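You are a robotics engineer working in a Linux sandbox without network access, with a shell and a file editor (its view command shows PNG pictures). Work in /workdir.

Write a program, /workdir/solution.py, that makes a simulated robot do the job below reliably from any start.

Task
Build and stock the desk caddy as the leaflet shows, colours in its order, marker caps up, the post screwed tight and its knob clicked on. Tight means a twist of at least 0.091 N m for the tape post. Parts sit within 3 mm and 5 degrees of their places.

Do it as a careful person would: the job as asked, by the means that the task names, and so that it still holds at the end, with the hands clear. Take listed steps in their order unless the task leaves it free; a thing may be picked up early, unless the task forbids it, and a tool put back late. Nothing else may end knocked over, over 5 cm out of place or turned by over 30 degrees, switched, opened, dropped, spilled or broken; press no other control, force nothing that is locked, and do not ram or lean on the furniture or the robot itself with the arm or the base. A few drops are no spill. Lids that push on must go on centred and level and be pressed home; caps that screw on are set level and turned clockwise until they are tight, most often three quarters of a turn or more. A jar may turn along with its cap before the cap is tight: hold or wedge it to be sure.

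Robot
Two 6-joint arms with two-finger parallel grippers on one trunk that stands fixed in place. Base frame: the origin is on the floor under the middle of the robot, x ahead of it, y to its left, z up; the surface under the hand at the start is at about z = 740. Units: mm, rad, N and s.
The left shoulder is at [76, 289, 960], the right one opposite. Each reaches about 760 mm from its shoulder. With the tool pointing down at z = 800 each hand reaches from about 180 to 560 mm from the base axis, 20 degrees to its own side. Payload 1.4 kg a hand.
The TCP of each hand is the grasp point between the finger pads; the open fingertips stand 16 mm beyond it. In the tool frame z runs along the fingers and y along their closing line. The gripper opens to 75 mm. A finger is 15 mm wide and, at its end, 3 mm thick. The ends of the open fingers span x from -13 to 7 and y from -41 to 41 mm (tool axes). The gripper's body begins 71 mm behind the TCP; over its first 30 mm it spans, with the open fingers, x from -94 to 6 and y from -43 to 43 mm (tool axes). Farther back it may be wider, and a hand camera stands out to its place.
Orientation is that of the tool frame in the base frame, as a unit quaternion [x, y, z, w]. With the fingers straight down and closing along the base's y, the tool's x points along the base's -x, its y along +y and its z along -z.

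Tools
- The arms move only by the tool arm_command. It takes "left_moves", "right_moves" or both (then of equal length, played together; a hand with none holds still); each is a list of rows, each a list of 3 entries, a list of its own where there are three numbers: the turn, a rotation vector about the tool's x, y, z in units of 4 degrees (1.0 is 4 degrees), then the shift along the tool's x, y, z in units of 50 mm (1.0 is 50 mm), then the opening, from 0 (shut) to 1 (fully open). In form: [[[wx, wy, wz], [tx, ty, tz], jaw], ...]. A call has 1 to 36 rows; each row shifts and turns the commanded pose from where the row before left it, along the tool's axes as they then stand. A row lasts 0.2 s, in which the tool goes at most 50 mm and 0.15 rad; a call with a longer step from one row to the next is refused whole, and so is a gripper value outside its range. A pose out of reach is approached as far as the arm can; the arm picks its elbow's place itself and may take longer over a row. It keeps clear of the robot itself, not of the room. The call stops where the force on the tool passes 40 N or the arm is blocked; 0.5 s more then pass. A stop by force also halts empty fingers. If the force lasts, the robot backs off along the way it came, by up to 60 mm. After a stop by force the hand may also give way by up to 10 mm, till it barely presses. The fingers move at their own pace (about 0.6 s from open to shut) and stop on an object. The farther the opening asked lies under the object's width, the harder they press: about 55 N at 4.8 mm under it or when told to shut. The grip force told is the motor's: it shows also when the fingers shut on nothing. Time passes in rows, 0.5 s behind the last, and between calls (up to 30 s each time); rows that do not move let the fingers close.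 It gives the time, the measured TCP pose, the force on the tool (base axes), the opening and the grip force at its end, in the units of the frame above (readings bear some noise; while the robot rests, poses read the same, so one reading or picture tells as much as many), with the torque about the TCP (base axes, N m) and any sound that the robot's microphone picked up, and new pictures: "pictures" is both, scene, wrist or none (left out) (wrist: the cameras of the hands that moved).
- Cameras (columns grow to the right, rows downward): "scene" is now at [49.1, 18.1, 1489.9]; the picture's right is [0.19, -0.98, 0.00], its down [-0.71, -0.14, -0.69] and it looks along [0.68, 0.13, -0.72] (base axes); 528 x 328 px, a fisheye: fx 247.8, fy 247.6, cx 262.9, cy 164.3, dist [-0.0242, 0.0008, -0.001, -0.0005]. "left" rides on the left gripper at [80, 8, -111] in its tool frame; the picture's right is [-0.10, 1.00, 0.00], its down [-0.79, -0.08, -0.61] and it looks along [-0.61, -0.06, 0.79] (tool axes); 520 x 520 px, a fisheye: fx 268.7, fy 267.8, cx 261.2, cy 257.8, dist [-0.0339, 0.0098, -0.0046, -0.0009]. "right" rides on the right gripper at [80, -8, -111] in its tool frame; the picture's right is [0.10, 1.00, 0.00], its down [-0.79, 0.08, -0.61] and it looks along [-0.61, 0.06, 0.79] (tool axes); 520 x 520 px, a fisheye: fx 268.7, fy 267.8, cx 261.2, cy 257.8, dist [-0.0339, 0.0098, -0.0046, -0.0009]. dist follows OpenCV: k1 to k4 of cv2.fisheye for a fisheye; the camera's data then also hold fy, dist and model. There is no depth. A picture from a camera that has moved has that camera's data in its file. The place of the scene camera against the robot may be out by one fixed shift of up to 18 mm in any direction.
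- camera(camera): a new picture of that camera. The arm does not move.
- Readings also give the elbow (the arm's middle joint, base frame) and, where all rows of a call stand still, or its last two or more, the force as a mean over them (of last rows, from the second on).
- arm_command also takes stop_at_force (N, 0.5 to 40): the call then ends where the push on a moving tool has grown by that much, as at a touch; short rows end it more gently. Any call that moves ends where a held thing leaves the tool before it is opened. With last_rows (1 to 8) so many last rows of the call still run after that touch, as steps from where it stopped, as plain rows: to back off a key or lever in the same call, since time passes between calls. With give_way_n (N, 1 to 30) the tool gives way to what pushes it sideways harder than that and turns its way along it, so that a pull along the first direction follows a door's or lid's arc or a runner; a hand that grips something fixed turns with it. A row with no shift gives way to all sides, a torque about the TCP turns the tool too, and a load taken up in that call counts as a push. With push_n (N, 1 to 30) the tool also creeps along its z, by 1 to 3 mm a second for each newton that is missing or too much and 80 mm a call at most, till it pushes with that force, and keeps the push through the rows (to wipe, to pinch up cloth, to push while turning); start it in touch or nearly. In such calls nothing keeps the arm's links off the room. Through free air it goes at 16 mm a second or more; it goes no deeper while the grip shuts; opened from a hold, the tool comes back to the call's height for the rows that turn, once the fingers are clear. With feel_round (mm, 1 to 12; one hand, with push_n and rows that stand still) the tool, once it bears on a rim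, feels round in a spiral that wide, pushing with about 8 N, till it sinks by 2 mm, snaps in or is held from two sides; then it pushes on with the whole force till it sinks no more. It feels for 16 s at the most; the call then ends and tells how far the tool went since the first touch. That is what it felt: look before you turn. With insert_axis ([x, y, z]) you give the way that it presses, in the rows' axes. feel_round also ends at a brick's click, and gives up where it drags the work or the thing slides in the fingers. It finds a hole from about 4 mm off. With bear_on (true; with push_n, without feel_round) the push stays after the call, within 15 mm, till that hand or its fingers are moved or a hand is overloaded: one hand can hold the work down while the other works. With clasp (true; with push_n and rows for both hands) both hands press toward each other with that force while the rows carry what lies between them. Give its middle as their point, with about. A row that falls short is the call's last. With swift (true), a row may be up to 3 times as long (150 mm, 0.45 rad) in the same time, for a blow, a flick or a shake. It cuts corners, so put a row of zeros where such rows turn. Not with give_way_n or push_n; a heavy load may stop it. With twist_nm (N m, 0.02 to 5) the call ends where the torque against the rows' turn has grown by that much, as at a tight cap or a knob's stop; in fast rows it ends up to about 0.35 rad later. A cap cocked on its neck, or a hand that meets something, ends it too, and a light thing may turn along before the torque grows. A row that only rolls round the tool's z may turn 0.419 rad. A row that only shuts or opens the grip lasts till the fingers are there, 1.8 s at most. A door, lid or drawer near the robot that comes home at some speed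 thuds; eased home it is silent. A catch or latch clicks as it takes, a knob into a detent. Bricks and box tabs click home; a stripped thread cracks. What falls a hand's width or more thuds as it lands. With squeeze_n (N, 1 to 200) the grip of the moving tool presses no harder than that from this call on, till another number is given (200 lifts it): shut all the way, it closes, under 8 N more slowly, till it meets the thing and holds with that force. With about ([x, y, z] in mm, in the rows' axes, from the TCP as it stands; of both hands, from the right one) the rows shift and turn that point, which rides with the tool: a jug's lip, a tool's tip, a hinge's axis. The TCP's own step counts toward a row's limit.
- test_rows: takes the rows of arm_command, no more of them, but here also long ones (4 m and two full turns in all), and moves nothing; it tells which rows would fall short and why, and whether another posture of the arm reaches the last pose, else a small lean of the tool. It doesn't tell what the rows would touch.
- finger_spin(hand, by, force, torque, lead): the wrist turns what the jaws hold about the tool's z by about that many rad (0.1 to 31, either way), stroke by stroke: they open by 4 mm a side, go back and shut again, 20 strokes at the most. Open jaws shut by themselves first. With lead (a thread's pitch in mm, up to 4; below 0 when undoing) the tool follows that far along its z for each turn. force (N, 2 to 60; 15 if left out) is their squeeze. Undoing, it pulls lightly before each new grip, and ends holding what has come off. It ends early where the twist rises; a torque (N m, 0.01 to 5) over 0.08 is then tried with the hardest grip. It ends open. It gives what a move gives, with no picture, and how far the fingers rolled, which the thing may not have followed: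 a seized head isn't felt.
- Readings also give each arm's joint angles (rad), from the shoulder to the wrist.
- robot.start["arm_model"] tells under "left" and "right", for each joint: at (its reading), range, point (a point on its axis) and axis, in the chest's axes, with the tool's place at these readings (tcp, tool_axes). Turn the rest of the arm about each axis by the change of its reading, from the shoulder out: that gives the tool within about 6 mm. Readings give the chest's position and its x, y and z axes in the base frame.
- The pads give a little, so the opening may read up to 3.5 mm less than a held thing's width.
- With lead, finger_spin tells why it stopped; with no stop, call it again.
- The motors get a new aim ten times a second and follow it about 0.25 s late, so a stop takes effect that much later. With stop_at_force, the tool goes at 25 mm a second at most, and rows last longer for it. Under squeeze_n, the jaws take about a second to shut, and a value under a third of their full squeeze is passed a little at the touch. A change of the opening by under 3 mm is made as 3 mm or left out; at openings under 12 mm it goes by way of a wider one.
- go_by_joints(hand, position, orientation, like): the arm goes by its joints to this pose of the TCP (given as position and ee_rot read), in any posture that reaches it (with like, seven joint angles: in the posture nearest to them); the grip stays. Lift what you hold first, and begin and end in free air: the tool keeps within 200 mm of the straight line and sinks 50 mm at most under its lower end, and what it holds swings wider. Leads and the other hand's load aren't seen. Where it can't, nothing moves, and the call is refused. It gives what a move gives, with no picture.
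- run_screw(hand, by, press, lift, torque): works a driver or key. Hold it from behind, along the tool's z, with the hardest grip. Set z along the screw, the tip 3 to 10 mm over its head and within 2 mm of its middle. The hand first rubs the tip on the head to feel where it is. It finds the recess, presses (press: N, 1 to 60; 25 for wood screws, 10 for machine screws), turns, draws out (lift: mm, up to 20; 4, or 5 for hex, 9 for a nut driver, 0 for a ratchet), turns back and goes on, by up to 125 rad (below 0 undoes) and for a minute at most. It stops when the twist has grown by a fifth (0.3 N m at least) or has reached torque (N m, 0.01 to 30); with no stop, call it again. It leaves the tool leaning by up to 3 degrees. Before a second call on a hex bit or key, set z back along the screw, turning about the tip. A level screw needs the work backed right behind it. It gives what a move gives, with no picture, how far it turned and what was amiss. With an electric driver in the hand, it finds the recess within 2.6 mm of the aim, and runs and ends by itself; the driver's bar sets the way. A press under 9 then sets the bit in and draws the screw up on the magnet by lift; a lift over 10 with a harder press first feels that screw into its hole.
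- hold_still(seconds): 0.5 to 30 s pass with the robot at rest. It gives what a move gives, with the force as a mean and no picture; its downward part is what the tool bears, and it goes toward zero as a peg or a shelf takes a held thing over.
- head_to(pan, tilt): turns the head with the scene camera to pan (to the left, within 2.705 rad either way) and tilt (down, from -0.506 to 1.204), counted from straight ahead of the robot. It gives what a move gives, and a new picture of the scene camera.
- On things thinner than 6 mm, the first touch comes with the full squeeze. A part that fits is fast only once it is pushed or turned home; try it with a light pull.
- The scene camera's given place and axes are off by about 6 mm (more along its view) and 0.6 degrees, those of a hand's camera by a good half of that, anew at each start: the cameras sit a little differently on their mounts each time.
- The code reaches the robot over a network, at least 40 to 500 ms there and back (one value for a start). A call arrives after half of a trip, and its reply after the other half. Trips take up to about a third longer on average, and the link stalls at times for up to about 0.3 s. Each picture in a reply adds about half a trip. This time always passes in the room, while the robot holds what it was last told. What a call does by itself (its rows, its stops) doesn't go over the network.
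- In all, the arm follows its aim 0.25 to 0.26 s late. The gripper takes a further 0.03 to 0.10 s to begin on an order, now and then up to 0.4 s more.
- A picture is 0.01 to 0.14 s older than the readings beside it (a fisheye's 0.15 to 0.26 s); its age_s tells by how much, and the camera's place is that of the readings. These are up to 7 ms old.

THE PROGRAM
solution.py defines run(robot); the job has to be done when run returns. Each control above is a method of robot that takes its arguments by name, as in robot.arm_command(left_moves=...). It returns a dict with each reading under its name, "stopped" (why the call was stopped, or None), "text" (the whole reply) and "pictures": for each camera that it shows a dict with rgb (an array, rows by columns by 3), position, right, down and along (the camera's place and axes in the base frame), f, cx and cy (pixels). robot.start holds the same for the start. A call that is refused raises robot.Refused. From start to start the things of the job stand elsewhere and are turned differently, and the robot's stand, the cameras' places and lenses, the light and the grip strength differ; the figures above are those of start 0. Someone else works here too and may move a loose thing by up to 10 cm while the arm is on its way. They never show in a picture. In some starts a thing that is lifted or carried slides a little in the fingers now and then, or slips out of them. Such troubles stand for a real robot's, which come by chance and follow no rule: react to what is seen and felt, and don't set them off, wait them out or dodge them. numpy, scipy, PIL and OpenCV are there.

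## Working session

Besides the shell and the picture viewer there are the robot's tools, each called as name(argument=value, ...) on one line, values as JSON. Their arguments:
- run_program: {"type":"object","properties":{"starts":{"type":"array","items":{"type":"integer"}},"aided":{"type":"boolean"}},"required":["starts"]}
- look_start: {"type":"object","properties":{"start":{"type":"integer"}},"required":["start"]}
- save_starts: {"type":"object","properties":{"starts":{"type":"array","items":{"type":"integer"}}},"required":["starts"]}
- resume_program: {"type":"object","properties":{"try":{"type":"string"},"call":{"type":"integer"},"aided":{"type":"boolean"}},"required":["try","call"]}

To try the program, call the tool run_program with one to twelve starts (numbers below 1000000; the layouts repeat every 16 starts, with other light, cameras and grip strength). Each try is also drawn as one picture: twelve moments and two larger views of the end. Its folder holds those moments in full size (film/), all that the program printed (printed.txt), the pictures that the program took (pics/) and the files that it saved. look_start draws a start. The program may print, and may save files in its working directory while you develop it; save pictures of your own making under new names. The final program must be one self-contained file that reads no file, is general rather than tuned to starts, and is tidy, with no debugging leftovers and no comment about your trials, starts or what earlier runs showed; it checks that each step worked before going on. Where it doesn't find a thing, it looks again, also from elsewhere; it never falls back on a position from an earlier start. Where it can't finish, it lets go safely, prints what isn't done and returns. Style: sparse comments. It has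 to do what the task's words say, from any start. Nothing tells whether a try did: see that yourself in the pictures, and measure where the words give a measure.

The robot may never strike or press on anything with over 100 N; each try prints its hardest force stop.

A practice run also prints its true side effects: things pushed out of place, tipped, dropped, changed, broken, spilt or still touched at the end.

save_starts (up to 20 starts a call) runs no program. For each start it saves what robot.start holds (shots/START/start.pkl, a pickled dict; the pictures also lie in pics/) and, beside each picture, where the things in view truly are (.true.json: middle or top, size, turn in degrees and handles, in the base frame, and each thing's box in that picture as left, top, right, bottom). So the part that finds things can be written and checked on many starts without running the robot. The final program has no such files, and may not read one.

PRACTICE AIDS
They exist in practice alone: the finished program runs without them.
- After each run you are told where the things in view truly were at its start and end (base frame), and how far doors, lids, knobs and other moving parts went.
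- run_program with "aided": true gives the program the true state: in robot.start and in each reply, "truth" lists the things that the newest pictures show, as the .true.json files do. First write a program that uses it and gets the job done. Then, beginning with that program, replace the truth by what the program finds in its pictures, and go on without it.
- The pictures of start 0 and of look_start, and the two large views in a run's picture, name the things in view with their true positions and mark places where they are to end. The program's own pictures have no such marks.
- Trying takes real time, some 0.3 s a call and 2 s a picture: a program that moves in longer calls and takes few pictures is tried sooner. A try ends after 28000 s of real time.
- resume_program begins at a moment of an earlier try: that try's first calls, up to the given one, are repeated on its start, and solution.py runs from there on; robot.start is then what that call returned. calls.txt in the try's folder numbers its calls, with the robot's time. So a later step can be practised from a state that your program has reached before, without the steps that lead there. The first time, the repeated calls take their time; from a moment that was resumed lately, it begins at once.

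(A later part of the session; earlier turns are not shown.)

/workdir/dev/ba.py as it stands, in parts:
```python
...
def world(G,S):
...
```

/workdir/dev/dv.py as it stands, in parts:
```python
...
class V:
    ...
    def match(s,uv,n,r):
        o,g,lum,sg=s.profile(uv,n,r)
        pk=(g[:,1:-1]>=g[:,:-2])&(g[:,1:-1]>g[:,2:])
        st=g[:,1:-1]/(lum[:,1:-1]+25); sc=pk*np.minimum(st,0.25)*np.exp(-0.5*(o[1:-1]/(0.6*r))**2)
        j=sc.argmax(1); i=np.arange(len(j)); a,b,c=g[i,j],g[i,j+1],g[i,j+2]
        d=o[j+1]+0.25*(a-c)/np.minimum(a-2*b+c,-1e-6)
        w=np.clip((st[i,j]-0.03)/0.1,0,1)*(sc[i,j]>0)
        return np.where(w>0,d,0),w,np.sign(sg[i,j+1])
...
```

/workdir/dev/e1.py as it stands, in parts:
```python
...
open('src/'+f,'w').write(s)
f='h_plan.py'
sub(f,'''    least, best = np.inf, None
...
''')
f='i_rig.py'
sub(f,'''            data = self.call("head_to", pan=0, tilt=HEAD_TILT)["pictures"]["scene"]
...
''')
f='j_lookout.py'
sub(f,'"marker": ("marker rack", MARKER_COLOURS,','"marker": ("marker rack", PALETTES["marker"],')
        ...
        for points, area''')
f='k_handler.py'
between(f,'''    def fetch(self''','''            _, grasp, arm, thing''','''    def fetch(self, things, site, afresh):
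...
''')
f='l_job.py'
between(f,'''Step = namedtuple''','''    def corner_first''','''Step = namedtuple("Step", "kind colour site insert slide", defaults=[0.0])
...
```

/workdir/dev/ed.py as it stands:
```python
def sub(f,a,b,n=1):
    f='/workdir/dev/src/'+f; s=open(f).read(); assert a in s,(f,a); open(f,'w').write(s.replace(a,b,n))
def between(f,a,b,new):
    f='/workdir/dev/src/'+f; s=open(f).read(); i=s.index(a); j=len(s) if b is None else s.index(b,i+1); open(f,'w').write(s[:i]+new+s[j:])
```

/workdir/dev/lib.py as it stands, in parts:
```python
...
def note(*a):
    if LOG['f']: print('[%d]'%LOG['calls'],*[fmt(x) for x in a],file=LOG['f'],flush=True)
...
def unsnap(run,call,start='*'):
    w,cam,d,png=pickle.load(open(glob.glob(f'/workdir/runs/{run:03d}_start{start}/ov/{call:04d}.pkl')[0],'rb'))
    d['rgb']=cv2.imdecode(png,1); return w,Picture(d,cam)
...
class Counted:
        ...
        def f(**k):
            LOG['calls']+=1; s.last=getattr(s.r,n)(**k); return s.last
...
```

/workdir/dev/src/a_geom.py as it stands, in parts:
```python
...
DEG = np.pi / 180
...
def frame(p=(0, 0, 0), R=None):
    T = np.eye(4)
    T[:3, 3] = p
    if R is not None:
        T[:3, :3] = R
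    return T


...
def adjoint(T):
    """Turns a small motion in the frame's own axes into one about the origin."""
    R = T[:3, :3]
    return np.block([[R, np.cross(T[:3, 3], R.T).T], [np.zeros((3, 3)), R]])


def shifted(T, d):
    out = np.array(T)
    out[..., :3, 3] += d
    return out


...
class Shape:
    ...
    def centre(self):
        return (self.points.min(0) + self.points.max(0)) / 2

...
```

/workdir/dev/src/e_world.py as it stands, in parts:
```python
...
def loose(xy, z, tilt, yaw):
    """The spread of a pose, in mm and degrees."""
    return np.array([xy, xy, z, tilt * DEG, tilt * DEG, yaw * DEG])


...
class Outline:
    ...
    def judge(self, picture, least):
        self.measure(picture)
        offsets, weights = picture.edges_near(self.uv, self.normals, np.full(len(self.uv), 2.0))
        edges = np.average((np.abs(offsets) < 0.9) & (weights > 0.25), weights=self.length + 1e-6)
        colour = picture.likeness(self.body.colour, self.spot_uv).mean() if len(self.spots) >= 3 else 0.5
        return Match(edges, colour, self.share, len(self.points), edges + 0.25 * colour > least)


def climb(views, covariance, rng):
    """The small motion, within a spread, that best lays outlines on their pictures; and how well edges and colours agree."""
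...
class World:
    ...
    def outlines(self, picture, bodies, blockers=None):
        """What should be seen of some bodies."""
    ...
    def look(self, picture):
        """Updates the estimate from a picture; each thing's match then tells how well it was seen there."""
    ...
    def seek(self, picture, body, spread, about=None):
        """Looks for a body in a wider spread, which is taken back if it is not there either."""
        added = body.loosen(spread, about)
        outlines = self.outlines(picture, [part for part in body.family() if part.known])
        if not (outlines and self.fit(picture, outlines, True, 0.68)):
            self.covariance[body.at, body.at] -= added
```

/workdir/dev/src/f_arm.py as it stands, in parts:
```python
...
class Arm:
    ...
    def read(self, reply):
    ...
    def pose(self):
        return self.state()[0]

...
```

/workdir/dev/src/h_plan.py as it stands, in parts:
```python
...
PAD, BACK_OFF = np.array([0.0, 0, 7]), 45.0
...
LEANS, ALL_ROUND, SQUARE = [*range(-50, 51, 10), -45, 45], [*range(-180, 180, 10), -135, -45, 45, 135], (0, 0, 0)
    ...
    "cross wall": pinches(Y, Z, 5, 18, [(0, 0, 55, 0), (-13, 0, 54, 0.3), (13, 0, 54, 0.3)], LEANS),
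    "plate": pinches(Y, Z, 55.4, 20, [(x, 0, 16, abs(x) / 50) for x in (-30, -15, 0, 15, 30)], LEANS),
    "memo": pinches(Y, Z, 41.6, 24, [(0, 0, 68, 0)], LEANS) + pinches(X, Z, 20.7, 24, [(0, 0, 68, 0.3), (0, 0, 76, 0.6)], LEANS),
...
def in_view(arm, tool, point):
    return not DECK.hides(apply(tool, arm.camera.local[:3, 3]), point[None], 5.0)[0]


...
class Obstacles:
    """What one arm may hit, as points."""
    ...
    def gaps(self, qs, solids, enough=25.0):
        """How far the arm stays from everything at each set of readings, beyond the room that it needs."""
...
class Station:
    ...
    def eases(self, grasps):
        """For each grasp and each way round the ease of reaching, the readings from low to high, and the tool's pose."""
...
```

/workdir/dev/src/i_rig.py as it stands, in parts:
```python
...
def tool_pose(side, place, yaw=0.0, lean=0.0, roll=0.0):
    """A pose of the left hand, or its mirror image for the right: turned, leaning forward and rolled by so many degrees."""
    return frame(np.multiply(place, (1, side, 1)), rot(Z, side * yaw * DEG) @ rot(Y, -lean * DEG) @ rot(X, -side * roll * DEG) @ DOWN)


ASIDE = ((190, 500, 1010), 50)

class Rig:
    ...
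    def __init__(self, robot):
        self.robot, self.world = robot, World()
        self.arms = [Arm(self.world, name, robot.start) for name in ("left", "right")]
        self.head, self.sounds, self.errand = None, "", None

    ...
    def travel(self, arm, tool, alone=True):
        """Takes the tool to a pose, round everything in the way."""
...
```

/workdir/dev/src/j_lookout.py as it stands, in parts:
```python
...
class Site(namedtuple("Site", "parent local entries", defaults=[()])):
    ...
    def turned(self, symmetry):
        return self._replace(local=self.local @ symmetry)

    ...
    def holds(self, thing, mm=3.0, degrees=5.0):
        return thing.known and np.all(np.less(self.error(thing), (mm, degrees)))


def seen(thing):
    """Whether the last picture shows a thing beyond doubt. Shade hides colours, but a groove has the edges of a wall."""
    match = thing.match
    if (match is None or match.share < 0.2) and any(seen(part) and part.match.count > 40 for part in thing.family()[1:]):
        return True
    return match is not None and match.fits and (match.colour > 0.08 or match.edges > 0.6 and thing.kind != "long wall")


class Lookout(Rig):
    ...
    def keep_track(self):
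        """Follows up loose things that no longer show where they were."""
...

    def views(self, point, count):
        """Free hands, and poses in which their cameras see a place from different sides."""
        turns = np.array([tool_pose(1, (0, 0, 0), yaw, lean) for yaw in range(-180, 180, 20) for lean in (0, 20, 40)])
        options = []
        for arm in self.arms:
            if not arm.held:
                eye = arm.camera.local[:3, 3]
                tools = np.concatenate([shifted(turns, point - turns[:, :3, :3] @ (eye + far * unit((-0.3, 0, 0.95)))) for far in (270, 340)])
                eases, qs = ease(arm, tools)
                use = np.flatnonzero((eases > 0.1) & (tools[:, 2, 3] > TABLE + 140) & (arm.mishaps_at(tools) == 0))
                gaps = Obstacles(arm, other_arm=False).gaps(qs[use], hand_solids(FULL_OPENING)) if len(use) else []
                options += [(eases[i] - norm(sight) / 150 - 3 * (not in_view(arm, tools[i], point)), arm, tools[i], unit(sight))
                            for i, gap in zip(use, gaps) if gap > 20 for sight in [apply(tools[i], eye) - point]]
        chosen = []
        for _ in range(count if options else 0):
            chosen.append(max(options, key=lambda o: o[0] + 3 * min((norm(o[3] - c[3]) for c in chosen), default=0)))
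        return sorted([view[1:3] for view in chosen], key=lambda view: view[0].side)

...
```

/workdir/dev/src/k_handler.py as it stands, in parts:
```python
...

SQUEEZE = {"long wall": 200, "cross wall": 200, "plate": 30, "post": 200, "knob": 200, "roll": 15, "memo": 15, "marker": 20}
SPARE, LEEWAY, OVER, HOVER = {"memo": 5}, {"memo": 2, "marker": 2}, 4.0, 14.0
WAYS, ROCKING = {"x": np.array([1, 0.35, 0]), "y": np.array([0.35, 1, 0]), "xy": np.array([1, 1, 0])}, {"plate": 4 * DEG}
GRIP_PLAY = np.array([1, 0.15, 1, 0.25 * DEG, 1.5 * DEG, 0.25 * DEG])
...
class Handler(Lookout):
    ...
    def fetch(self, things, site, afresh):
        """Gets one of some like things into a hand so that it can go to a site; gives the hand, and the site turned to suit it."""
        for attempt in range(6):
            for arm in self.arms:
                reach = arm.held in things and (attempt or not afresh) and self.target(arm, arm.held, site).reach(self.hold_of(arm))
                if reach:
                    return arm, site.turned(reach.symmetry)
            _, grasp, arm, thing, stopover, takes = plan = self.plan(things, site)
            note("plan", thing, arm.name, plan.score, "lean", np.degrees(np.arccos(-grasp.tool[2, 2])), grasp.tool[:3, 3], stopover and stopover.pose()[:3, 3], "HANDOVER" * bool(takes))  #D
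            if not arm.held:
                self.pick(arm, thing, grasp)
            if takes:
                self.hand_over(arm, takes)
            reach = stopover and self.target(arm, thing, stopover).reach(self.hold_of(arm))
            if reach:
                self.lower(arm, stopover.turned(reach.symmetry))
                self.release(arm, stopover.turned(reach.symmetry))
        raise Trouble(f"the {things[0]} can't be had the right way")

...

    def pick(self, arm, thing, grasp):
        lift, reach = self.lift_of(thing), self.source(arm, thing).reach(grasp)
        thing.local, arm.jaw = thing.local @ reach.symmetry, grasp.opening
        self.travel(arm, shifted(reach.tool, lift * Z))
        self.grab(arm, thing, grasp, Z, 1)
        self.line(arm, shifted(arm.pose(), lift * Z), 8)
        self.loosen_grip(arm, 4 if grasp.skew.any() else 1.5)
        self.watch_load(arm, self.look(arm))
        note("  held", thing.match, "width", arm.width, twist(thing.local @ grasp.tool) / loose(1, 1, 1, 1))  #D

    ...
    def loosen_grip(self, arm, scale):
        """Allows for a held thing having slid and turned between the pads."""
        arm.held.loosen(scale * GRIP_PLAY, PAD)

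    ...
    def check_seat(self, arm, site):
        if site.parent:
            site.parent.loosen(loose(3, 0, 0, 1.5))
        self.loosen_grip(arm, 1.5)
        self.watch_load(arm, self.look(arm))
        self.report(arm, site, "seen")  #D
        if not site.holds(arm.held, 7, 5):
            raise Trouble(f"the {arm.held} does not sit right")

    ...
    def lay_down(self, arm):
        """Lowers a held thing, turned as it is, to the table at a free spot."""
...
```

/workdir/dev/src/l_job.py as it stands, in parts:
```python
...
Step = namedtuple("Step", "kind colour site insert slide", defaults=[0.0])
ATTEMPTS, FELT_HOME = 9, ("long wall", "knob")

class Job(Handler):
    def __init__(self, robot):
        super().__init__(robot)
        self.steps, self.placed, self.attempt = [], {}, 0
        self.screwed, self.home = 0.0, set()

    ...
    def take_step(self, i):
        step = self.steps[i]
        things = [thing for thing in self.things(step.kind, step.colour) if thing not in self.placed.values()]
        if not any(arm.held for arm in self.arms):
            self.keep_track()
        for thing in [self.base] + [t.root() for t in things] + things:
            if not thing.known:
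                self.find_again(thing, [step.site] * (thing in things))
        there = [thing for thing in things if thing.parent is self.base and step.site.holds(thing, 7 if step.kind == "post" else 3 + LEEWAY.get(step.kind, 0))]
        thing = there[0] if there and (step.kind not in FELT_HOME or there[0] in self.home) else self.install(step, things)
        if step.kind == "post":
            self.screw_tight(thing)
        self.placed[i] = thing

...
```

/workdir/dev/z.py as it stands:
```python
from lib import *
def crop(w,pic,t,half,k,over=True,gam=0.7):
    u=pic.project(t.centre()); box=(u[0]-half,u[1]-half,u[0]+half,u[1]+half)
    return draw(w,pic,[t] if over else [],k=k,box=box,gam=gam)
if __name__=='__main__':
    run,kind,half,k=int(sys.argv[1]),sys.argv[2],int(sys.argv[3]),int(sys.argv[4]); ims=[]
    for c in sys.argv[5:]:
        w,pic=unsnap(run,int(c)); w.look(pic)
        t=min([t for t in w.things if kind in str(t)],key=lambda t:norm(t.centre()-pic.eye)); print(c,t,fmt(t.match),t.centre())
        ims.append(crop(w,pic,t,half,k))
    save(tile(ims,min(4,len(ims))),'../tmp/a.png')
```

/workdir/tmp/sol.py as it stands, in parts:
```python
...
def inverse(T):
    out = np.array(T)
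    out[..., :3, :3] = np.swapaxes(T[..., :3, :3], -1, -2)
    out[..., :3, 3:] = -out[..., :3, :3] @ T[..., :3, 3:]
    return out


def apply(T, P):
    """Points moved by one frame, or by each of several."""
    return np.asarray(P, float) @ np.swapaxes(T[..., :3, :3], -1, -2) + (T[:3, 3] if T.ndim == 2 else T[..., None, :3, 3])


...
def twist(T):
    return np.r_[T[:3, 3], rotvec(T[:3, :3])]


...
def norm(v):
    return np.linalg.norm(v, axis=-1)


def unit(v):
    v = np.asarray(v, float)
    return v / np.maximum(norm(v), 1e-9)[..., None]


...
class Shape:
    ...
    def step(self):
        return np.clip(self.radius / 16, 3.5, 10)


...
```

```bash
cd /workdir/dev; export OMP_NUM_THREADS=1; cat > _t.py <<'E'
from lib import *
import re,copy as cp
cases=[]
for d in sorted(glob.glob('../runs/040_start*')):
    L=open(d+'/log.txt').read().split('plan red marker')[-1] if 'plan red marker' in open(d+'/log.txt').read() else ''
    a=re.findall(r'\[(\d+)\]   approach',L); s=re.findall(r'\[(\d+)\]   seen',L)
    st=int(d.split('start')[-1])
    if len(a)>4: cases+=[(st,int(a[4]),'ap'),(st,int(s[-1]),'seat')]
for st,c,tag in cases[:14]:
    out=[]
    for piv in (0,4,-4,9,-9,18):
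        w,p=unsnap(40,c,st); arm=[a for a in w.arms if a.held][0]; t=arm.held
        if piv==0:
            w.look(p); ref=t.local.copy(); w,p=unsnap(40,c,st); arm=[a for a in w.arms if a.held][0]; t=arm.held
        t.local=turned(t.local,piv*DEG*Y,PAD); w.look(p); e1=twist(t.local@inverse(ref))[4]/DEG; m1=t.match
        w.seek(p,t,5*GRIP_PLAY,PAD); e2=twist(t.local@inverse(ref))[4]/DEG
        out.append('%5.1f%s(%.2f)>%5.1f(%.2f)'%(e1,' ' if m1.fits else 'N',m1.edges,e2,t.match.edges))
    print(st,tag.ljust(4),*out,flush=True)
E
python _t.py
```

```text
67 ap     0.0 (0.82)>  0.0(0.82)   0.2 (0.80)>  0.1(0.84)  -0.1 (0.82)>-23.5(0.45)   7.3 (0.72)>  1.7(0.68) -11.1 (0.55)>-11.1(0.46)   7.9 (0.71)>  1.8(0.68)
67 seat   0.0 (0.81)> -5.9(0.67)   1.2 (0.82)> -5.8(0.69)  -6.1 (0.81)>-10.8(0.82)   6.5 (0.72)> -1.5(0.73)  -9.7 (0.84)> -6.5(0.69)  16.0 (0.59)>  4.2(0.67)
75 ap     0.0 (0.81)>  0.1(0.79)   0.1 (0.80)>  0.1(0.80)  -0.0 (0.82)> -0.0(0.48)   0.1 (0.82)>  0.1(0.80)  -0.6 (0.90)>  0.1(0.79)   7.9 (0.64)>  0.1(0.79)
75 seat   0.0 (0.76)>  0.0(0.76)   0.4 (0.76)>  0.2(0.78)  -0.7 (0.80)>  0.0(0.78)   2.8 (0.76)>  0.2(0.78)  -5.4 (0.75)> -7.6(0.86)  17.2 (0.64)>  4.3(0.68)
81 ap     0.0 (0.85)>  0.1(0.85)   0.3 (0.82)>  0.3(0.81)  -0.4 (0.89)> -0.6(0.90)   0.3 (0.82)>  0.3(0.83)  -0.7 (0.88)> -0.6(0.89)   8.4 (0.61)> -0.4(0.90)
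81 seat   0.0 (0.87)>  0.0(0.85)   0.5 (0.89)>  0.2(0.89)  -0.7 (0.87)>  0.3(0.87)   2.3 (0.79)>  0.1(0.88)  -4.9 (0.83)> -0.5(0.85)  17.7 (0.65)> -2.7(0.53)
83 ap     0.0 (0.83)>  0.4(0.79)  -0.7 (0.86)>  0.3(0.78)  -0.4 (0.86)>  0.4(0.80)   0.2 (0.84)>  0.4(0.79)  -0.5 (0.85)>  1.2(0.74)  14.1 (0.60)> -0.3(0.83)
83 seat   0.0 (0.66)> -6.7(0.75)   2.9 (0.74)> -6.6(0.57)  -5.0 (0.71)> -8.1(0.73)   7.9 (0.71)> -4.4(0.50)  -8.6 (0.68)>-10.9(0.56)  12.9 (0.62)> 13.6(0.69)
84 ap     0.0 (0.86)>  0.0(0.47)  -0.0 (0.84)>-23.1(0.50)  -0.1 (0.84)> -0.1(0.48)   0.1 (0.87)>-26.4(0.50)  -0.2 (0.84)>-17.2(0.48)  12.0 (0.55)>  0.1(0.84)
84 seat   0.0 (0.78)> -7.0(0.76)   1.1 (0.74)>  0.3(0.80)  -5.1 (0.73)> -8.7(0.74)   4.5 (0.64)>  0.3(0.80)  -8.1 (0.65)>-17.3(0.47)  17.5 (0.50)> -6.9(0.69)
85 ap     0.0 (0.91)>  0.0(0.47)   0.0 (0.91)>-26.6(0.50)  -0.1 (0.90)> -0.0(0.91)   0.1 (0.91)>-26.6(0.53) -11.9 (0.44)>-25.6(0.51)  12.1 (0.60)>  0.6(0.61)
85 seat   0.0 (0.97)>  0.9(0.86)   0.9 (0.93)>  1.0(0.86)  -3.2 (0.86)>  0.6(0.88)   3.0 (0.79)> -4.3(0.86)  -5.8 (0.85)> -9.7(0.79)  18.4 (0.64)>  4.9(0.68)
86 ap     0.0 (0.86)>  1.1(0.77)   0.1 (0.87)>  0.9(0.75)  -0.1 (0.88)>  0.1(0.90)   0.2 (0.87)>  0.1(0.89)  -8.0 (0.47)>-28.4(0.45)   4.5 (0.68)> -0.0(0.87)
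86 seat   0.0 (0.84)> -9.3(0.80)   1.1 (0.84)> -7.9(0.52)  -6.6 (0.75)>-10.5(0.77)   8.0 (0.80)> -7.5(0.57)  -9.7 (0.77)> -9.2(0.59)  17.7 (0.50)> 11.4(0.79)
```

```bash
cd /workdir/dev; export OMP_NUM_THREADS=1; sed -n 20,94p src/a_geom.py | grep -A3 "^def " | grep -v '^--' | head -70; cat > fan.py <<'E'
from lib import *
import re
def fan(w,p,arm,spread=np.array([3,0.3,3,0.5*DEG,2*DEG,0.5*DEG])):
    thing=arm.held; before=thing.local; rated=[]
    root=adjoint(arm.pose()@frame(PAD))*spread
    for a in range(-32,33,4):
        thing.local=turned(before,a*DEG*Y,PAD)
        os_=w.outlines(p,[thing])
        if os_:
            move,e,c=climb([(p,os_)],root@root.T,w.rng)
            at=thing.centre(); pose=turned(shifted(thing.pose(),move[:3]+np.cross(move[3:],at)),move[3:],at+move[:3]+np.cross(move[3:],at))
            thing.local=inverse(arm.pose())@pose
            os_=w.outlines(p,[thing])
            if os_:
                m=os_[0].judge(p,0.5); rated.append((a,e,c,m.edges,m.colour,thing.local))
    thing.local=before; return rated
def cases(kind,run=40):
    for d in sorted(glob.glob(f'../runs/{run:03d}_start*')):
        parts=re.split(r'\] plan ',open(d+'/log.txt').read()); parts=[x for x in parts[1:] if kind in x[:16]]
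        if parts:
            a=re.findall(r'\[(\d+)\]   approach',parts[-1])
            if a: yield int(d.split('start')[-1]),int(a[0])
if __name__=='__main__':
  for st,c in list(cases(sys.argv[1]))[:int(sys.argv[2])]:
    w,p=unsnap(40,c,st); arm=[a for a in w.arms if a.held][0]; p.robot=[]; w.look(p); t0=time.time()
    R=fan(w,p,arm)
    print(st,'%.1fs'%(time.time()-t0),'ridge',*['%2.0f'%(100*r[1]) for r in R]); print('        edges',*['%2.0f'%(100*r[3]) for r in R]); print('        colou',*['%2.0f'%(100*r[4]) for r in R])
E
python fan.py marker 6
```

```text
def rot(axis, angle):
    return cv2.Rodrigues(np.asarray(axis, float) * angle)[0]


def rotvec(R):
    return Rotation.from_matrix(R).as_rotvec()


def frame(p=(0, 0, 0), R=None):
    T = np.eye(4)
    T[:3, 3] = p
    if R is not None:
def flat(x, y, z, yaw=0.0):
    return frame((x, y, z), rot(Z, yaw))


def inverse(T):
    out = np.array(T)
    out[..., :3, :3] = np.swapaxes(T[..., :3, :3], -1, -2)
    out[..., :3, 3:] = -out[..., :3, :3] @ T[..., :3, 3:]
def apply(T, P):
    """Points moved by one frame, or by each of several."""
    return np.asarray(P, float) @ np.swapaxes(T[..., :3, :3], -1, -2) + (T[:3, 3] if T.ndim == 2 else T[..., None, :3, 3])

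def motion(v):
    """The rigid motion with shift v[:3] and rotation vector v[3:]."""
    return frame(v[:3], rot(v[3:], 1.0))

def twist(T):
    return np.r_[T[:3, 3], rotvec(T[:3, :3])]


def adjoint(T):
    """Turns a small motion in the frame's own axes into one about the origin."""
    R = T[:3, :3]
    return np.block([[R, np.cross(T[:3, 3], R.T).T], [np.zeros((3, 3)), R]])
def shifted(T, d):
    out = np.array(T)
    out[..., :3, 3] += d
    return out
def turned(T, w, about):
    R = rot(w, 1.0)
    return frame(about + R @ (T[:3, 3] - about), R @ T[:3, :3])

def blend(A, B, t):
    w = rotvec(A[:3, :3].T @ B[:3, :3])
    return frame(A[:3, 3] + t * (B[:3, 3] - A[:3, 3]), A[:3, :3] @ rot(w, t))

def wrap(a, period=2 * np.pi):
    return (a + period / 2) % period - period / 2


def norm(v):
    return np.linalg.norm(v, axis=-1)


def unit(v):
    v = np.asarray(v, float)
    return v / np.maximum(norm(v), 1e-9)[..., None]

67 0.2s ridge 55 55 54 49 49 48 47 50 52 51 52 50 49 48 37 36 29
        edges 14 12 13 20 17 17 59 72 68 70 63 69 69 66 53 45 29
        colou 94 95 93 82 88 81 80 77 77 74 74 72 72 68 66 64 67
75 0.2s ridge 54 54 53 51 51 43 55 55 55 55 53 48 49 47 39 38 37
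        edges 29 29 21 14  6 33 80 89 84 79 75 57 49 53 40 42 45
        colou 91 92 90 92 90 92 76 78 79 79 79 78 81 79 73 54 49
81 0.2s ridge 51 47 53 52 51 45 53 53 53 53 53 52 43 42 36 35 30
        edges 29  6 28 24 17 32 81 74 83 76 57 60 58 56 47 45 38
        colou 94 94 94 94 90 94 93 93 94 93 94 93 90 90 80 76 67
83 0.2s ridge 50 49 50 44 44 45 46 54 55 54 54 49 48 39 36 31 33
        edges 28 21 17 33 22 30 32 81 79 69 51 66 67 51 53 49 49
        colou 93 92 91 91 92 92 89 82 82 82 82 79 79 78 76 80 76
84 0.2s ridge 55 55 55 55 49 47 57 57 58 58 58 45 45 46 42 32 30
        edges 18 28 20 21 40 47 61 63 60 62 64 51 57 41 38 40 38
        colou 94 95 95 94 94 94 79 74 74 74 74 72 72 71 72 58 53
85 0.2s ridge 52 53 53 52 52 44 42 51 50 50 49 48 40 39 40 33 32
        edges 27 29 29 23 21 35 56 76 85 90 78 63 61 57 54 54 52
        colou 95 94 94 95 95 95 87 77 83 82 83 83 81 82 77 62 61
```

```bash
cd /workdir/dev; export OMP_NUM_THREADS=1; cat > _t.py <<'E'
from lib import *
import re,collections
S=collections.defaultdict(list)
for d in sorted(glob.glob('../runs/040_start*'))[int(sys.argv[1])::2]:
    st=int(d.split('start')[-1])
    for c in re.findall(r'\[(\d+)\]   seen',open(d+'/log.txt').read()):
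        w,p=unsnap(40,int(c),st); t=[a for a in w.arms if a.held][0].held; w.look(p)
        S[t.kind].append((t.match.edges,t.match.colour,t.match.share,t.match.fits) if t.match else (0,0,0,0))
for k,v in S.items():
    v=np.array(v,float); print(k,len(v),'edges',np.sort(v[:,0])[[0,1,2,len(v)//2]],'colour',np.sort(v[:,1])[[0,1,len(v)//2]],'share',np.sort(v[:,2])[[0,len(v)//2]],'nofit',(v[:,3]==0).sum())
E
python _t.py 0 > ../tmp/o1 & python _t.py 1 > ../tmp/o2; wait; cat ../tmp/o1 ../tmp/o2
```

```text
long wall 12 edges [0.53 0.69 0.75 0.84] colour [0.42 0.5  0.5 ] share [0.23 0.43] nofit 0
cross wall 24 edges [0.73 0.81 0.81 0.93] colour [0.1  0.15 0.5 ] share [0.28 0.42] nofit 0
plate 6 edges [0.44 0.84 0.87 0.89] colour [0.01 0.09 0.5 ] share [0.47 0.57] nofit 0
post 6 edges [0.61 0.67 0.74 0.75] colour [0. 0. 0.] share [0.68 0.79] nofit 0
roll 20 edges [0.56 0.66 0.69 0.79] colour [0.   0.01 0.58] share [0.26 0.57] nofit 0
memo 12 edges [0.   0.   0.79 0.96] colour [0.   0.   0.74] share [0.  0.3] nofit 2
marker 18 edges [0.62 0.66 0.76 0.81] colour [0.25 0.51 0.67] share [0.21 0.37] nofit 0
long wall 12 edges [0.68 0.69 0.71 0.76] colour [0.35 0.5  0.67] share [0.38 0.54] nofit 0
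cross wall 24 edges [0.74 0.76 0.79 0.95] colour [0.2  0.36 0.5 ] share [0.29 0.43] nofit 0
plate 6 edges [0.68 0.86 0.91 0.93] colour [0.   0.   0.07] share [0.45 0.47] nofit 0
post 6 edges [0.59 0.6  0.68 0.74] colour [0. 0. 0.] share [0.67 0.79] nofit 0
roll 18 edges [0.57 0.6  0.63 0.78] colour [0.   0.   0.54] share [0.3  0.54] nofit 0
memo 10 edges [0.8  0.86 0.89 0.97] colour [0.   0.45 0.84] share [0.22 0.29] nofit 0
marker 15 edges [0.57 0.62 0.73 0.82] colour [0.6  0.62 0.72] share [0.35 0.36] nofit 0
```

```bash
cd /workdir/dev; export OMP_NUM_THREADS=1; cat > _e.py <<'E'
from ed import *
sub('k_handler.py','"marker": 20}','"marker": 40}')
sub('h_plan.py','for x in (-30, -15, 0, 15, 30)], LEANS),','for x in (-30, -15, 0, 15, 30)], LEANS, lean_cost=0.8),')
sub('j_lookout.py','''    def views(self, point, count):
        """Free hands, and poses in which their cameras see a place from different sides."""''','''    def views(self, point, count, way=np.zeros(3)):
        """Free hands, and poses in which their cameras see a place from different sides, or along some way past the other hand."""''')
sub('j_lookout.py','gaps = Obstacles(arm, other_arm=False).gaps(qs[use]','gaps = Obstacles(arm, other_arm=way.any()).gaps(qs[use]')
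sub('j_lookout.py','''options += [(eases[i] - norm(sight) / 150 - 3 * (not in_view(arm, tools[i], point)), arm, tools[i], unit(sight))
                            for i, gap in zip(use, gaps) if gap > 20 for sight in [apply(tools[i], eye) - point]]''','''for i in use[np.greater(gaps, 20)]:
                    sight = point - apply(tools[i], eye)
                    merit = eases[i] - norm(sight) / 150 + 5 * abs(unit(sight) @ way) + 3 * in_view(arm, tools[i], point)
                    options.append((merit, arm, tools[i], unit(sight)))''')
sub('k_handler.py','''    def pick(self, arm, thing, grasp):''','''    def second_look(self, arm):
        """Shows a held thing to the other hand: a turn between the pads is seen far better from the side."""
        thing, before = arm.held, arm.held.local
        self.travel(arm, tool_pose(arm.side, *SHOWING))
        for viewer, tool in self.views(thing.centre(), 1, arm.pose()[:3, 1]):
            viewer.jaw = FULL_OPENING
            self.travel(viewer, tool, alone=False)
            self.loosen_grip(arm, 4)
            picture = self.look(viewer)
            if not seen(thing):
                self.world.seek(picture, thing, 12 * GRIP_PLAY, PAD)
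            note("  second look", thing.match, twist(thing.local @ inverse(before)) / loose(1, 1, 1, 1))  #D

    def pick(self, arm, thing, grasp):''')
sub('i_rig.py','ASIDE = ((190, 500, 1010), 50)','ASIDE, SHOWING = ((190, 500, 1010), 50), ((350, 90, 1010), 0)')
sub('k_handler.py','''        if not site.holds(arm.held, 7, 5):''','''        if not site.holds(arm.held, 7, 5) or arm.held.match and not arm.held.match.fits and self.attempt < 4:''')
sub('l_job.py','''        if not any(arm.held for arm in self.arms):
            self.keep_track()
''','''        for arm in self.arms:
            if arm.held and (self.attempt > 1 or step.kind == "marker"):
                with suppress(Trouble):
                    self.second_look(arm)
            if arm.held and self.attempt == 8:
                self.lay_down(arm)
        if not any(arm.held for arm in self.arms):
            self.keep_track()
''')
sub('l_job.py','ATTEMPTS, FELT_HOME = 9,','ATTEMPTS, FELT_HOME = 13,')
sub('l_job.py','self.steps, self.placed, self.attempt = [], {}, 0','self.steps, self.placed = [], {}')
sub('i_rig.py','self.head, self.sounds, self.errand = None, "", None','self.head, self.sounds, self.errand, self.attempt = None, "", None, 0')
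E
python _e.py; for s in 84 86 89 90; do grep -B7 -A1 "post does not sit" ../runs/040_start$s/log.txt | cut -c1-150; grep -A9 "post does not sit" ../runs/040_start$s/log.txt | tail -3 | cut -c1-150; echo; done; N=4 python mk.py post 35 36 37 38 40
```

```text
[255]   approach <e0.73 c0.00 s0.80 n94> (-0.2 -1.9 -1.5 -0.5 0.2 0.0) grip (0.8 0.2 1.9 0.2 1.3 -0.3)
[256]   ready (0.9 -1.9 -1.3 -0.5 -0.2 0.2)
[257]   entry 10.00 (-0.0 2.1 5.6) (-3.4 -4.1 1.8)
[258]   down (0.7 1.1 -2.2 0.1 -0.2 -0.2) force (0.3 0.2 3.5)
[259]   seen (1.9 2.4 -1.9 -0.6 0.6 0.2) force (-1.6 -0.4 2.5)
[263]   sight post <e0.76 c0.00 s0.97 n130>
[263]   released (-1.3 0.0 -2.7 0.1 -0.3 0.0)
[263] TROUBLE the post does not sit right
[266] arc right lean 10.00 22
[283]   twists (8.0 6.0 10.0 8.0 9.0 7.0 7.0) aside (0.2 -1.0 0.0) force (0.0 0.2 4.3)
[287]   sight base <e0.95 c0.37 s0.33 n222>
[287]   post (105.5 -0.7 13.2) base (484.7 22.7 740.3) dragged 0.32 screwed 105.00

[228]   approach <e0.84 c0.01 s0.66 n77> (1.0 -4.3 -3.9 -1.0 -0.4 -0.6) grip (-2.2 0.1 0.6 0.3 0.8 -0.5)
[229]   ready (0.7 -0.5 -0.2 -0.1 -0.1 0.0)
[230]   entry 10.00 (-0.6 0.7 2.3) (-2.9 -1.7 1.6)
[231]   down (0.3 0.9 -1.3 0.2 0.1 -0.0) force (-1.7 1.1 2.5)
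[232]   seen (-2.7 2.1 -1.3 0.3 0.1 0.3) force (-1.6 -1.3 3.9)
[236]   sight post <e0.75 c0.01 s1.00 n114>
[236]   released (-0.6 -0.3 -3.4 -0.1 -0.7 0.0)
[236] TROUBLE the post does not sit right
[239] arc right lean 20.00 22
[257]   post (106.2 0.3 14.5) base (490.4 88.6 738.9) dragged 0.11 screwed 105.00
[259]    settle (-1.4 -1.0 -2.3)
[260]    settle (-0.6 -0.0 -1.6)

[229]   approach <e0.74 c0.00 s0.68 n80> (1.5 -0.2 -1.4 -0.3 -0.3 0.1) grip (0.6 0.2 0.5 -0.0 1.3 -0.1)
[230]   ready (1.1 -1.1 -1.2 -0.2 -0.1 0.0)
[231]   entry 10.00 (-0.7 0.7 3.3) (-2.2 -2.1 2.8)
[232]   down (-1.3 0.7 -1.5 0.1 0.1 0.2) force (-0.8 -0.9 2.1)
[233]   seen (-1.6 1.7 -1.5 -1.1 -0.2 0.2) force (-1.9 -2.7 2.6)
[237]   sight post <e0.79 c0.02 s1.00 n114>
[237]   released (-1.0 -0.1 -2.8 0.3 -0.3 0.0)
[237] TROUBLE the post does not sit right
[240] arc left lean 30.00 22
[260]   post (106.7 -0.5 13.0) base (500.6 102.7 739.1) dragged 0.03 screwed 105.00
[262]    settle (-0.2 -0.3 0.3)
[263]   width 25.60 grip 54.90

[269]   ready (-0.9 0.3 -0.4 0.1 0.2 0.1)
[270]   entry 10.00 (1.9 -0.3 6.2) (0.8 -2.1 3.1)
[271]   entry 10.00 (1.7 -0.3 5.5) (-0.7 0.2 2.8)
[272]   down (1.4 0.0 -1.4 -0.2 -0.5 0.3) force (-2.4 -2.8 2.8)
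[273]   seen (2.7 -2.6 -0.7 0.3 0.2 -0.0) force (-3.0 -3.0 2.2)
[277]   sight post <e0.64 c0.00 s0.97 n129>
[277]   released (1.7 -0.0 -1.8 0.2 1.1 -0.0)
[277] TROUBLE the post does not sit right
[280] arc left lean 0.00 22
[301]   sight base <e0.92 c0.73 s0.41 n301>
[301]   post (106.1 0.0 13.6) base (438.9 52.5 739.0) dragged 0.15 screwed 105.00
[303]    settle (0.0 -0.2 -0.7)

-15 15 4 entries [0 3 0 1] troubles 0
35 60 7 entries [2 3 0 0 0 1 0 0 1] troubles 2
035_start10 276 -60.0 55.5 False 3 [' the post is held up', ' the post is held up'] 2.3 -1.2 -2.2 0.3 -0.2 -0.5
035_start9 214 -60.0 41.5 False 1 ['ost does not sit right'] -1.1 2.1 -1.6 -0.8 0.2 -0.1
036_start11 241 -60.0 41.5 False 1 ['ost does not sit right'] -0.2 0.7 -0.7 -1.3 -0.9 0.1
038_start62 209 45.0 56.9 False 0 ['t (338.4 -131.6 863.8)', 'lipped out of the hand'] 
038_start62 241 50.0 56.5 False 5 [] 0.0 -0.4 -1.3 -0.1 0.1 -0.2
038_start63 254 -60.0 55.5 False 1 ['ost does not sit right'] 0.3 1.7 -0.8 -0.8 0.2 -0.1
040_start74 243 -60.0 55.5 False 2 [' the post is held up'] -1.5 1.5 -1.7 0.8 1.2 -0.1
040_start75 237 -60.0 55.5 False 1 ['hand has met something'] -0.8 3.1 -1.5 -0.1 0.3 0.1
040_start84 240 -60.0 55.5 False 1 ['ost does not sit right'] 1.9 2.4 -1.9 -0.6 0.6 0.2
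040_start85 213 45.0 56.9 False 0 ['st is not where it was'] 
040_start85 235 45.0 56.9 False 8 [] 0.1 -0.0 -0.8 0.3 -0.3 0.6
040_start86 212 -60.0 41.5 False 1 ['ost does not sit right'] -2.7 2.1 -1.3 0.3 0.1 0.3
040_start89 213 -60.0 41.5 False 1 ['ost does not sit right'] -1.6 1.7 -1.5 -1.1 -0.2 0.2
040_start90 253 -60.0 55.5 False 2 ['ost does not sit right'] 2.7 -2.6 -0.7 0.3 0.2 -0.0
```

```bash
cd /workdir/dev; cat > _e.py <<'E'
from ed import *
sub('k_handler.py','{"memo": 2, "marker": 2}','{"memo": 2, "marker": 2, "post": 4}')
sub('l_job.py','7 if step.kind == "post" else 3 + LEEWAY','3 + LEEWAY')
E
python _e.py; for s in 75 83 90; do grep -h -B8 "long wall is" ../runs/040_start$s/log.txt | grep -v "sight\|approach" | cut -c1-130; grep -h "plan long" ../runs/040_start$s/log.txt; done;  N=4 python mk.py "long wall" 35 36 37 38 40
```

```text
[50]   ready (0.7 -1.5 -1.0 -0.4 -0.3 -0.0)
[51]   touch -3.86 (1.0 -0.5 2.4)
[53]   entry 6.00 (-1.0 0.9 0.7) (8.7 2.1 0.8)
[54]   level (-2.8 1.5 2.1 0.3 0.2 -0.3) force (3.8 1.9 1.7)
[54] TROUBLE the long wall is not down in its groove
[34] plan long wall right 1.06 lean 50.00 (8.4 0.0 48.3) None 
[72] plan long wall right 1.39 lean 40.00 (7.5 0.0 49.2) None 
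[51]   ready (0.3 -0.0 -1.1 -0.2 -0.1 0.1)
[52]   touch -1.54 (-2.3 -1.4 3.1)
[54]   entry 6.00 (-2.0 0.9 0.2) (-7.7 -4.5 1.4)
[55]   level (-7.5 2.8 7.2 0.9 1.3 0.3) force (1.6 2.3 5.2)
[55] TROUBLE the long wall is not down in its groove
--
[64]   touch -4.20 (1.3 -1.1 2.4)
[66]   entry 6.00 (-6.0 -2.2 5.5) (-2.6 -0.5 1.6)
[67]   entry 6.00 (-4.7 -2.3 4.8) (-9.1 -5.5 1.5)
[68]   entry 6.00 (-5.3 -1.6 3.0) (-5.6 -3.7 1.3)
[69]   entry 6.00 (-3.4 -1.3 3.7) (-5.9 -4.7 0.8)
[70]   entry 6.00 (-4.5 -0.2 3.4) (-7.3 -5.2 2.1)
[71]   entry 6.00 (-1.5 0.4 2.3) (-5.9 -3.0 1.1)
[72]   level (-4.5 1.4 3.8 0.4 1.0 0.1) force (4.2 2.5 3.3)
[72] TROUBLE the long wall is not down in its groove
[74] plan long wall right 1.31 lean 49.78 (18.4 -0.2 41.7) (374.4 60.9 744.5) 
[80]   ready (-1.4 -0.5 -1.4 -0.0 0.3 -0.1)
[81]   entry 11.30 (-1.0 -1.0 5.5) (1.1 0.3 4.0)
[82] TROUBLE the long wall is held up
--
[90]   ready (0.4 -0.4 -7.7 -0.2 -0.3 0.0)
[91]   touch -0.43 (-2.5 -2.6 3.0)
[93]   entry 6.00 (-4.9 3.1 7.8) (-3.9 -2.7 2.7)
[94]   entry 6.00 (-5.3 3.7 7.8) (-1.5 -1.2 2.3)
[95]   entry 6.00 (0.7 -1.6 -0.9) (-12.6 -8.2 3.5)
[96]   level (-2.9 1.3 5.8 0.3 0.7 -0.1) force (-2.4 -0.4 4.2)
[96] TROUBLE the long wall is not down in its groove
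[104]   ready (1.6 -0.7 -1.3 -0.2 -0.3 -0.1)
[105]   touch 1.12 (-9.4 -5.6 2.0)
[107]   entry 6.00 (-1.7 0.2 -0.1) (-8.0 -3.8 1.4)
[108]   level (-3.1 1.3 3.2 0.1 0.3 -0.0) force (-0.6 -0.6 3.4)
[108] TROUBLE the long wall is not down in its groove
[34] plan long wall right 0.86 lean 50.00 (20.4 0.0 48.3) None 
[74] plan long wall right 1.31 lean 49.78 (18.4 -0.2 41.7) (374.4 60.9 744.5) 
[110] plan long wall right 0.72 lean 55.77 (16.4 -0.1 41.4) (374.1 61.1 744.5) 
[122] plan long wall right 0.78 lean 50.00 (35.4 0.0 48.3) None 
[148] plan long wall left 1.80 lean 0.00 (3.0 0.0 50.8) None 
[50]   ready (-0.9 -1.4 1.5 -0.1 0.0 0.2)
[51]   touch -3.34 (1.1 0.6 4.0)
[53]   entry 6.00 (-0.3 1.3 6.4) (-1.6 1.0 5.0)
[54]   entry 6.00 (-0.5 1.7 5.7) (-0.8 -1.1 4.9)
[55]   entry 6.00 (-1.1 -0.6 0.5) (1.6 -0.3 1.9)
[56]   level (-1.1 -0.6 3.7 0.1 1.2 -0.1) force (2.3 0.7 1.0)
[56] TROUBLE the long wall is not down in its groove
[34] plan long wall left 0.94 lean 20.00 (5.4 0.0 50.4) None 
[74] plan long wall left 0.78 lean 30.00 (6.5 0.0 49.9) None 
-35 -15 1 entries [0 1] troubles 0
-15 15 46 entries [ 2 33  4  5  1  1] troubles 6
15 35 24 entries [ 0 20  1  0  2  1] troubles 5
35 60 17 entries [ 0 13  3  0  0  0  0  1] troubles 3
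035_start10 85 30.0 49.9 False 4 ['all does not sit right'] 0.1 -0.1 0.5 0.3 -0.3 0.1
035_start5 34 20.0 50.4 False 1 ['all does not sit right'] 0.8 -0.0 -0.9 -0.0 -0.4 -0.1
035_start7 34 50.0 48.3 False 2 ['all does not sit right'] -0.5 0.4 -0.2 -0.1 0.2 -0.2
035_start7 69 30.0 49.9 False 2 ['as slid in the fingers', 'as slid in the fingers', 'as slid in the fingers', 'an bring the long wall', 'an bring the long wall', 'an bring the long wall', 'an bring the long wall', 'an bring the long wall', 'an bring the long wall', 'lace for the long wall', 'lace for the long wall', 'lace for the long wall', 'lace for the long wall', 'lace for the long wall', 'lace for the long wall', 'lace for the long wall', 'lace for the long wall', 'lace for the long wall'] 
035_start8 34 10.0 50.7 False 0 ['lipped out of the hand'] 
036_start13 59 20.0 50.4 False 5 ['all does not sit right'] -0.9 -0.0 0.5 0.2 0.6 -0.1
037_start39 59 -0.0 50.8 False 2 ['all does not sit right', 'se is not where it was'] -0.9 2.0 0.6 0.4 0.9 0.0
037_start40 34 10.0 50.7 False 3 ['all does not sit right', 'all does not sit right', 'all does not sit right'] 1.5 0.0 -4.0 0.2 -1.4 0.3
037_start40 89 10.0 50.7 False 4 ['all does not sit right', 'all does not sit right', 'all does not sit right'] -0.1 -0.4 -3.1 0.1 -0.6 0.2
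037_start40 145 0.0 50.8 False 0 ['all (402.0 24.5 816.0)', 'lipped out of the hand'] 
038_start54 34 10.0 50.7 False 2 ['not down in its groove'] -0.5 0.3 -1.4 0.4 0.6 -0.1
040_start67 60 -0.0 50.8 False 5 [] -1.1 0.4 -0.3 0.3 0.8 -0.3
040_start75 34 50.0 48.3 False 2 ['not down in its groove'] -1.1 0.3 0.0 0.2 0.5 -0.1
040_start83 34 50.0 48.3 False 7 ['not down in its groove', 'not down in its groove'] 
040_start90 34 20.0 50.4 False 4 ['not down in its groove'] 1.3 -0.1 0.2 0.1 -0.7 0.1
```

```bash
cd /workdir/dev; sed -n '/checkpoint 0/,/checkpoint 1$/p' ../runs/040_start83/log.txt | cut -c1-150 | sed -n '8,200p' | grep -v "entry\|settle\|width" | head -70; cat z2.py | head -20
```

```text
[42]   at grasp (0.8 1.9 0.0 -0.4 0.2 0.0)
[48]   sight base <e0.95 c0.78 s0.61 n378>
[48]   approach <e0.96 c0.50 s0.48 n119> (-0.7 2.4 14.2 0.3 0.1 -0.4) grip (-0.4 -0.2 -1.2 0.1 0.0 0.1)
[50]   sight base <e0.95 c0.76 s0.69 n429>
[50]   approach <e0.93 c0.50 s0.48 n117> (1.5 -1.7 -3.3 -0.4 -0.5 0.1) grip (-0.3 -0.1 -1.2 -0.1 0.1 0.1)
[51]   ready (0.3 -0.0 -1.1 -0.2 -0.1 0.1)
[52]   touch -1.54 (-2.3 -1.4 3.1)
[55]   level (-7.5 2.8 7.2 0.9 1.3 0.3) force (1.6 2.3 5.2)
[55] TROUBLE the long wall is not down in its groove
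[60]   sight base <e0.95 c0.76 s0.69 n429>
[60]   approach <e0.89 c0.50 s0.47 n119> (4.0 0.6 12.2 -0.2 -0.1 -0.3) grip (-0.7 -0.2 -2.5 -0.1 0.1 0.1)
[62]   sight base <e0.96 c0.74 s0.63 n390>
[62]   approach <e0.92 c0.50 s0.48 n115> (0.9 0.4 -2.1 -0.3 0.1 -0.2) grip (-0.8 -0.1 -2.8 -0.1 -0.2 0.1)
[63]   ready (0.4 -0.3 -2.3 0.1 -0.2 -0.1)
[64]   touch -4.20 (1.3 -1.1 2.4)
[72]   level (-4.5 1.4 3.8 0.4 1.0 0.1) force (4.2 2.5 3.3)
[72] TROUBLE the long wall is not down in its groove
[74] plan long wall right 1.31 lean 49.78 (18.4 -0.2 41.7) (374.4 60.9 744.5) 
[77]   sight long rack <e0.94 c0.66 s0.56 n320>
[77]   approach <e0.79 c0.50 s0.48 n122> (-2.3 2.6 11.3 0.0 1.5 0.0) grip (-4.0 -0.2 -6.9 0.2 0.6 -0.2)
[79]   sight long rack <e0.83 c0.49 s0.51 n290>
[79]   approach <e0.70 c0.50 s0.39 n95> (-2.3 -0.4 -3.8 -0.2 0.3 -0.3) grip (-4.2 -0.3 -6.5 0.2 0.7 -0.2)
[80]   ready (-1.4 -0.5 -1.4 -0.0 0.3 -0.1)
[82] TROUBLE the long wall is held up
[87]   sight base <e0.93 c0.79 s0.69 n429>
[87]   approach <e0.63 c0.50 s0.51 n115> (6.8 0.8 13.6 0.3 -3.9 0.2) grip (-4.9 -0.1 -7.7 0.2 4.6 -0.6)
[89]   sight base <e0.90 c0.57 s0.58 n363>
[89]   approach <e0.62 c0.50 s0.48 n107> (0.0 0.5 -8.4 -0.1 -0.0 0.1) grip (-4.6 -0.0 -7.4 0.2 4.3 -0.6)
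[90]   ready (0.4 -0.4 -7.7 -0.2 -0.3 0.0)
[91]   touch -0.43 (-2.5 -2.6 3.0)
[96]   level (-2.9 1.3 5.8 0.3 0.7 -0.1) force (-2.4 -0.4 4.2)
[96] TROUBLE the long wall is not down in its groove
[101]   sight base <e0.95 c0.76 s0.69 n431>
[101]   approach <e0.60 c0.50 s0.50 n117> (10.8 1.9 10.5 -0.1 -1.6 -0.0) grip (-4.6 -0.0 -7.8 0.4 5.8 -0.6)
[103]   sight base <e0.86 c0.65 s0.69 n429>
[103]   approach <e0.62 c0.50 s0.50 n109> (1.9 -0.6 -1.7 -0.4 -0.1 -0.2) grip (-4.4 -0.0 -7.8 0.3 5.8 -0.6)
[104]   ready (1.6 -0.7 -1.3 -0.2 -0.3 -0.1)
[105]   touch 1.12 (-9.4 -5.6 2.0)
[108]   level (-3.1 1.3 3.2 0.1 0.3 -0.0) force (-0.6 -0.6 3.4)
[108] TROUBLE the long wall is not down in its groove
[110] plan long wall right 0.72 lean 55.77 (16.4 -0.1 41.4) (374.1 61.1 744.5) 
[113]   sight long rack <e0.92 c0.54 s0.53 n304>
[113]   approach <e0.92 c0.50 s0.48 n116> (1.0 1.9 8.0 1.1 -0.4 -0.2) grip (-1.9 -0.1 -3.2 -0.1 4.6 0.1)
[115]   sight long rack <e0.82 c0.53 s0.56 n324>
[115]   approach <e0.86 c0.50 s0.46 n112> (-0.5 2.3 -0.8 0.5 0.2 -0.0) grip (-1.8 -0.0 -2.8 -0.1 4.8 0.0)
[116]   ready (0.4 0.9 -0.3 0.1 -0.1 0.0)
[118]   down (0.9 0.8 1.5 0.0 -0.1 0.0) force (0.8 -1.2 3.6)
[122]   sight long wall <e0.66 c0.50 s0.72 n234>
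[122]   released (-0.5 -0.1 -0.2 -0.2 -0.1 -0.0)
[122] plan long wall right 0.78 lean 50.00 (35.4 0.0 48.3) None 
[125]   sight long wall <e0.75 c0.68 s0.74 n237>
[127]   sight long wall <e0.62 c0.50 s0.70 n232>
[129]   at grasp (0.5 1.3 0.2 -0.1 0.1 0.2)
[135]   sight base <e0.96 c0.77 s0.72 n448>
[135]   approach <e0.83 c0.50 s0.45 n110> (5.0 -0.9 12.6 -0.1 0.2 0.0) grip (-0.6 0.1 -1.3 -0.0 -0.1 -0.1)
[137]   sight base <e0.99 c0.73 s0.61 n376>
[137]   approach <e0.83 c0.50 s0.45 n103> (2.3 1.9 -2.5 -0.2 -0.3 -0.4) grip (-0.6 0.1 -1.3 -0.0 -0.1 -0.1)
[138]   ready (-2.1 0.4 1.7 0.1 0.3 0.1)
[139]   touch -1.52 (-3.1 -2.5 2.9)
[142]   level (-3.0 0.1 0.1 0.2 0.4 0.3) force (-5.3 -1.3 2.6)
[143]   seen (-0.4 0.0 0.5 -0.1 0.8 0.0) force (-3.0 -1.5 2.1)
[147]   sight long wall <e0.67 c0.50 s0.76 n231>
[147]   released (0.1 -0.1 1.2 -1.1 -0.6 -0.1)
[147] === checkpoint 1
from z import *
def getv(spec):
    run,start,c=spec.split(':'); return unsnap(int(run),int(c),start)
if __name__=='__main__':
    kind,half,k=sys.argv[1],int(sys.argv[2]),int(sys.argv[3]); ims=[]
    for spec in sys.argv[4:]:
        over=not spec.endswith('n'); w,pic=getv(spec.rstrip('n')); w.look(pic)
        t=min([t for t in w.things if kind in str(t)],key=lambda t:norm(t.centre()-pic.eye)); print(spec,t,fmt(t.match),t.centre())
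        ims.append(crop(w,pic,t,half,k,over))
    save(tile(ims,min(3,len(ims))),'../tmp/a.png')
```

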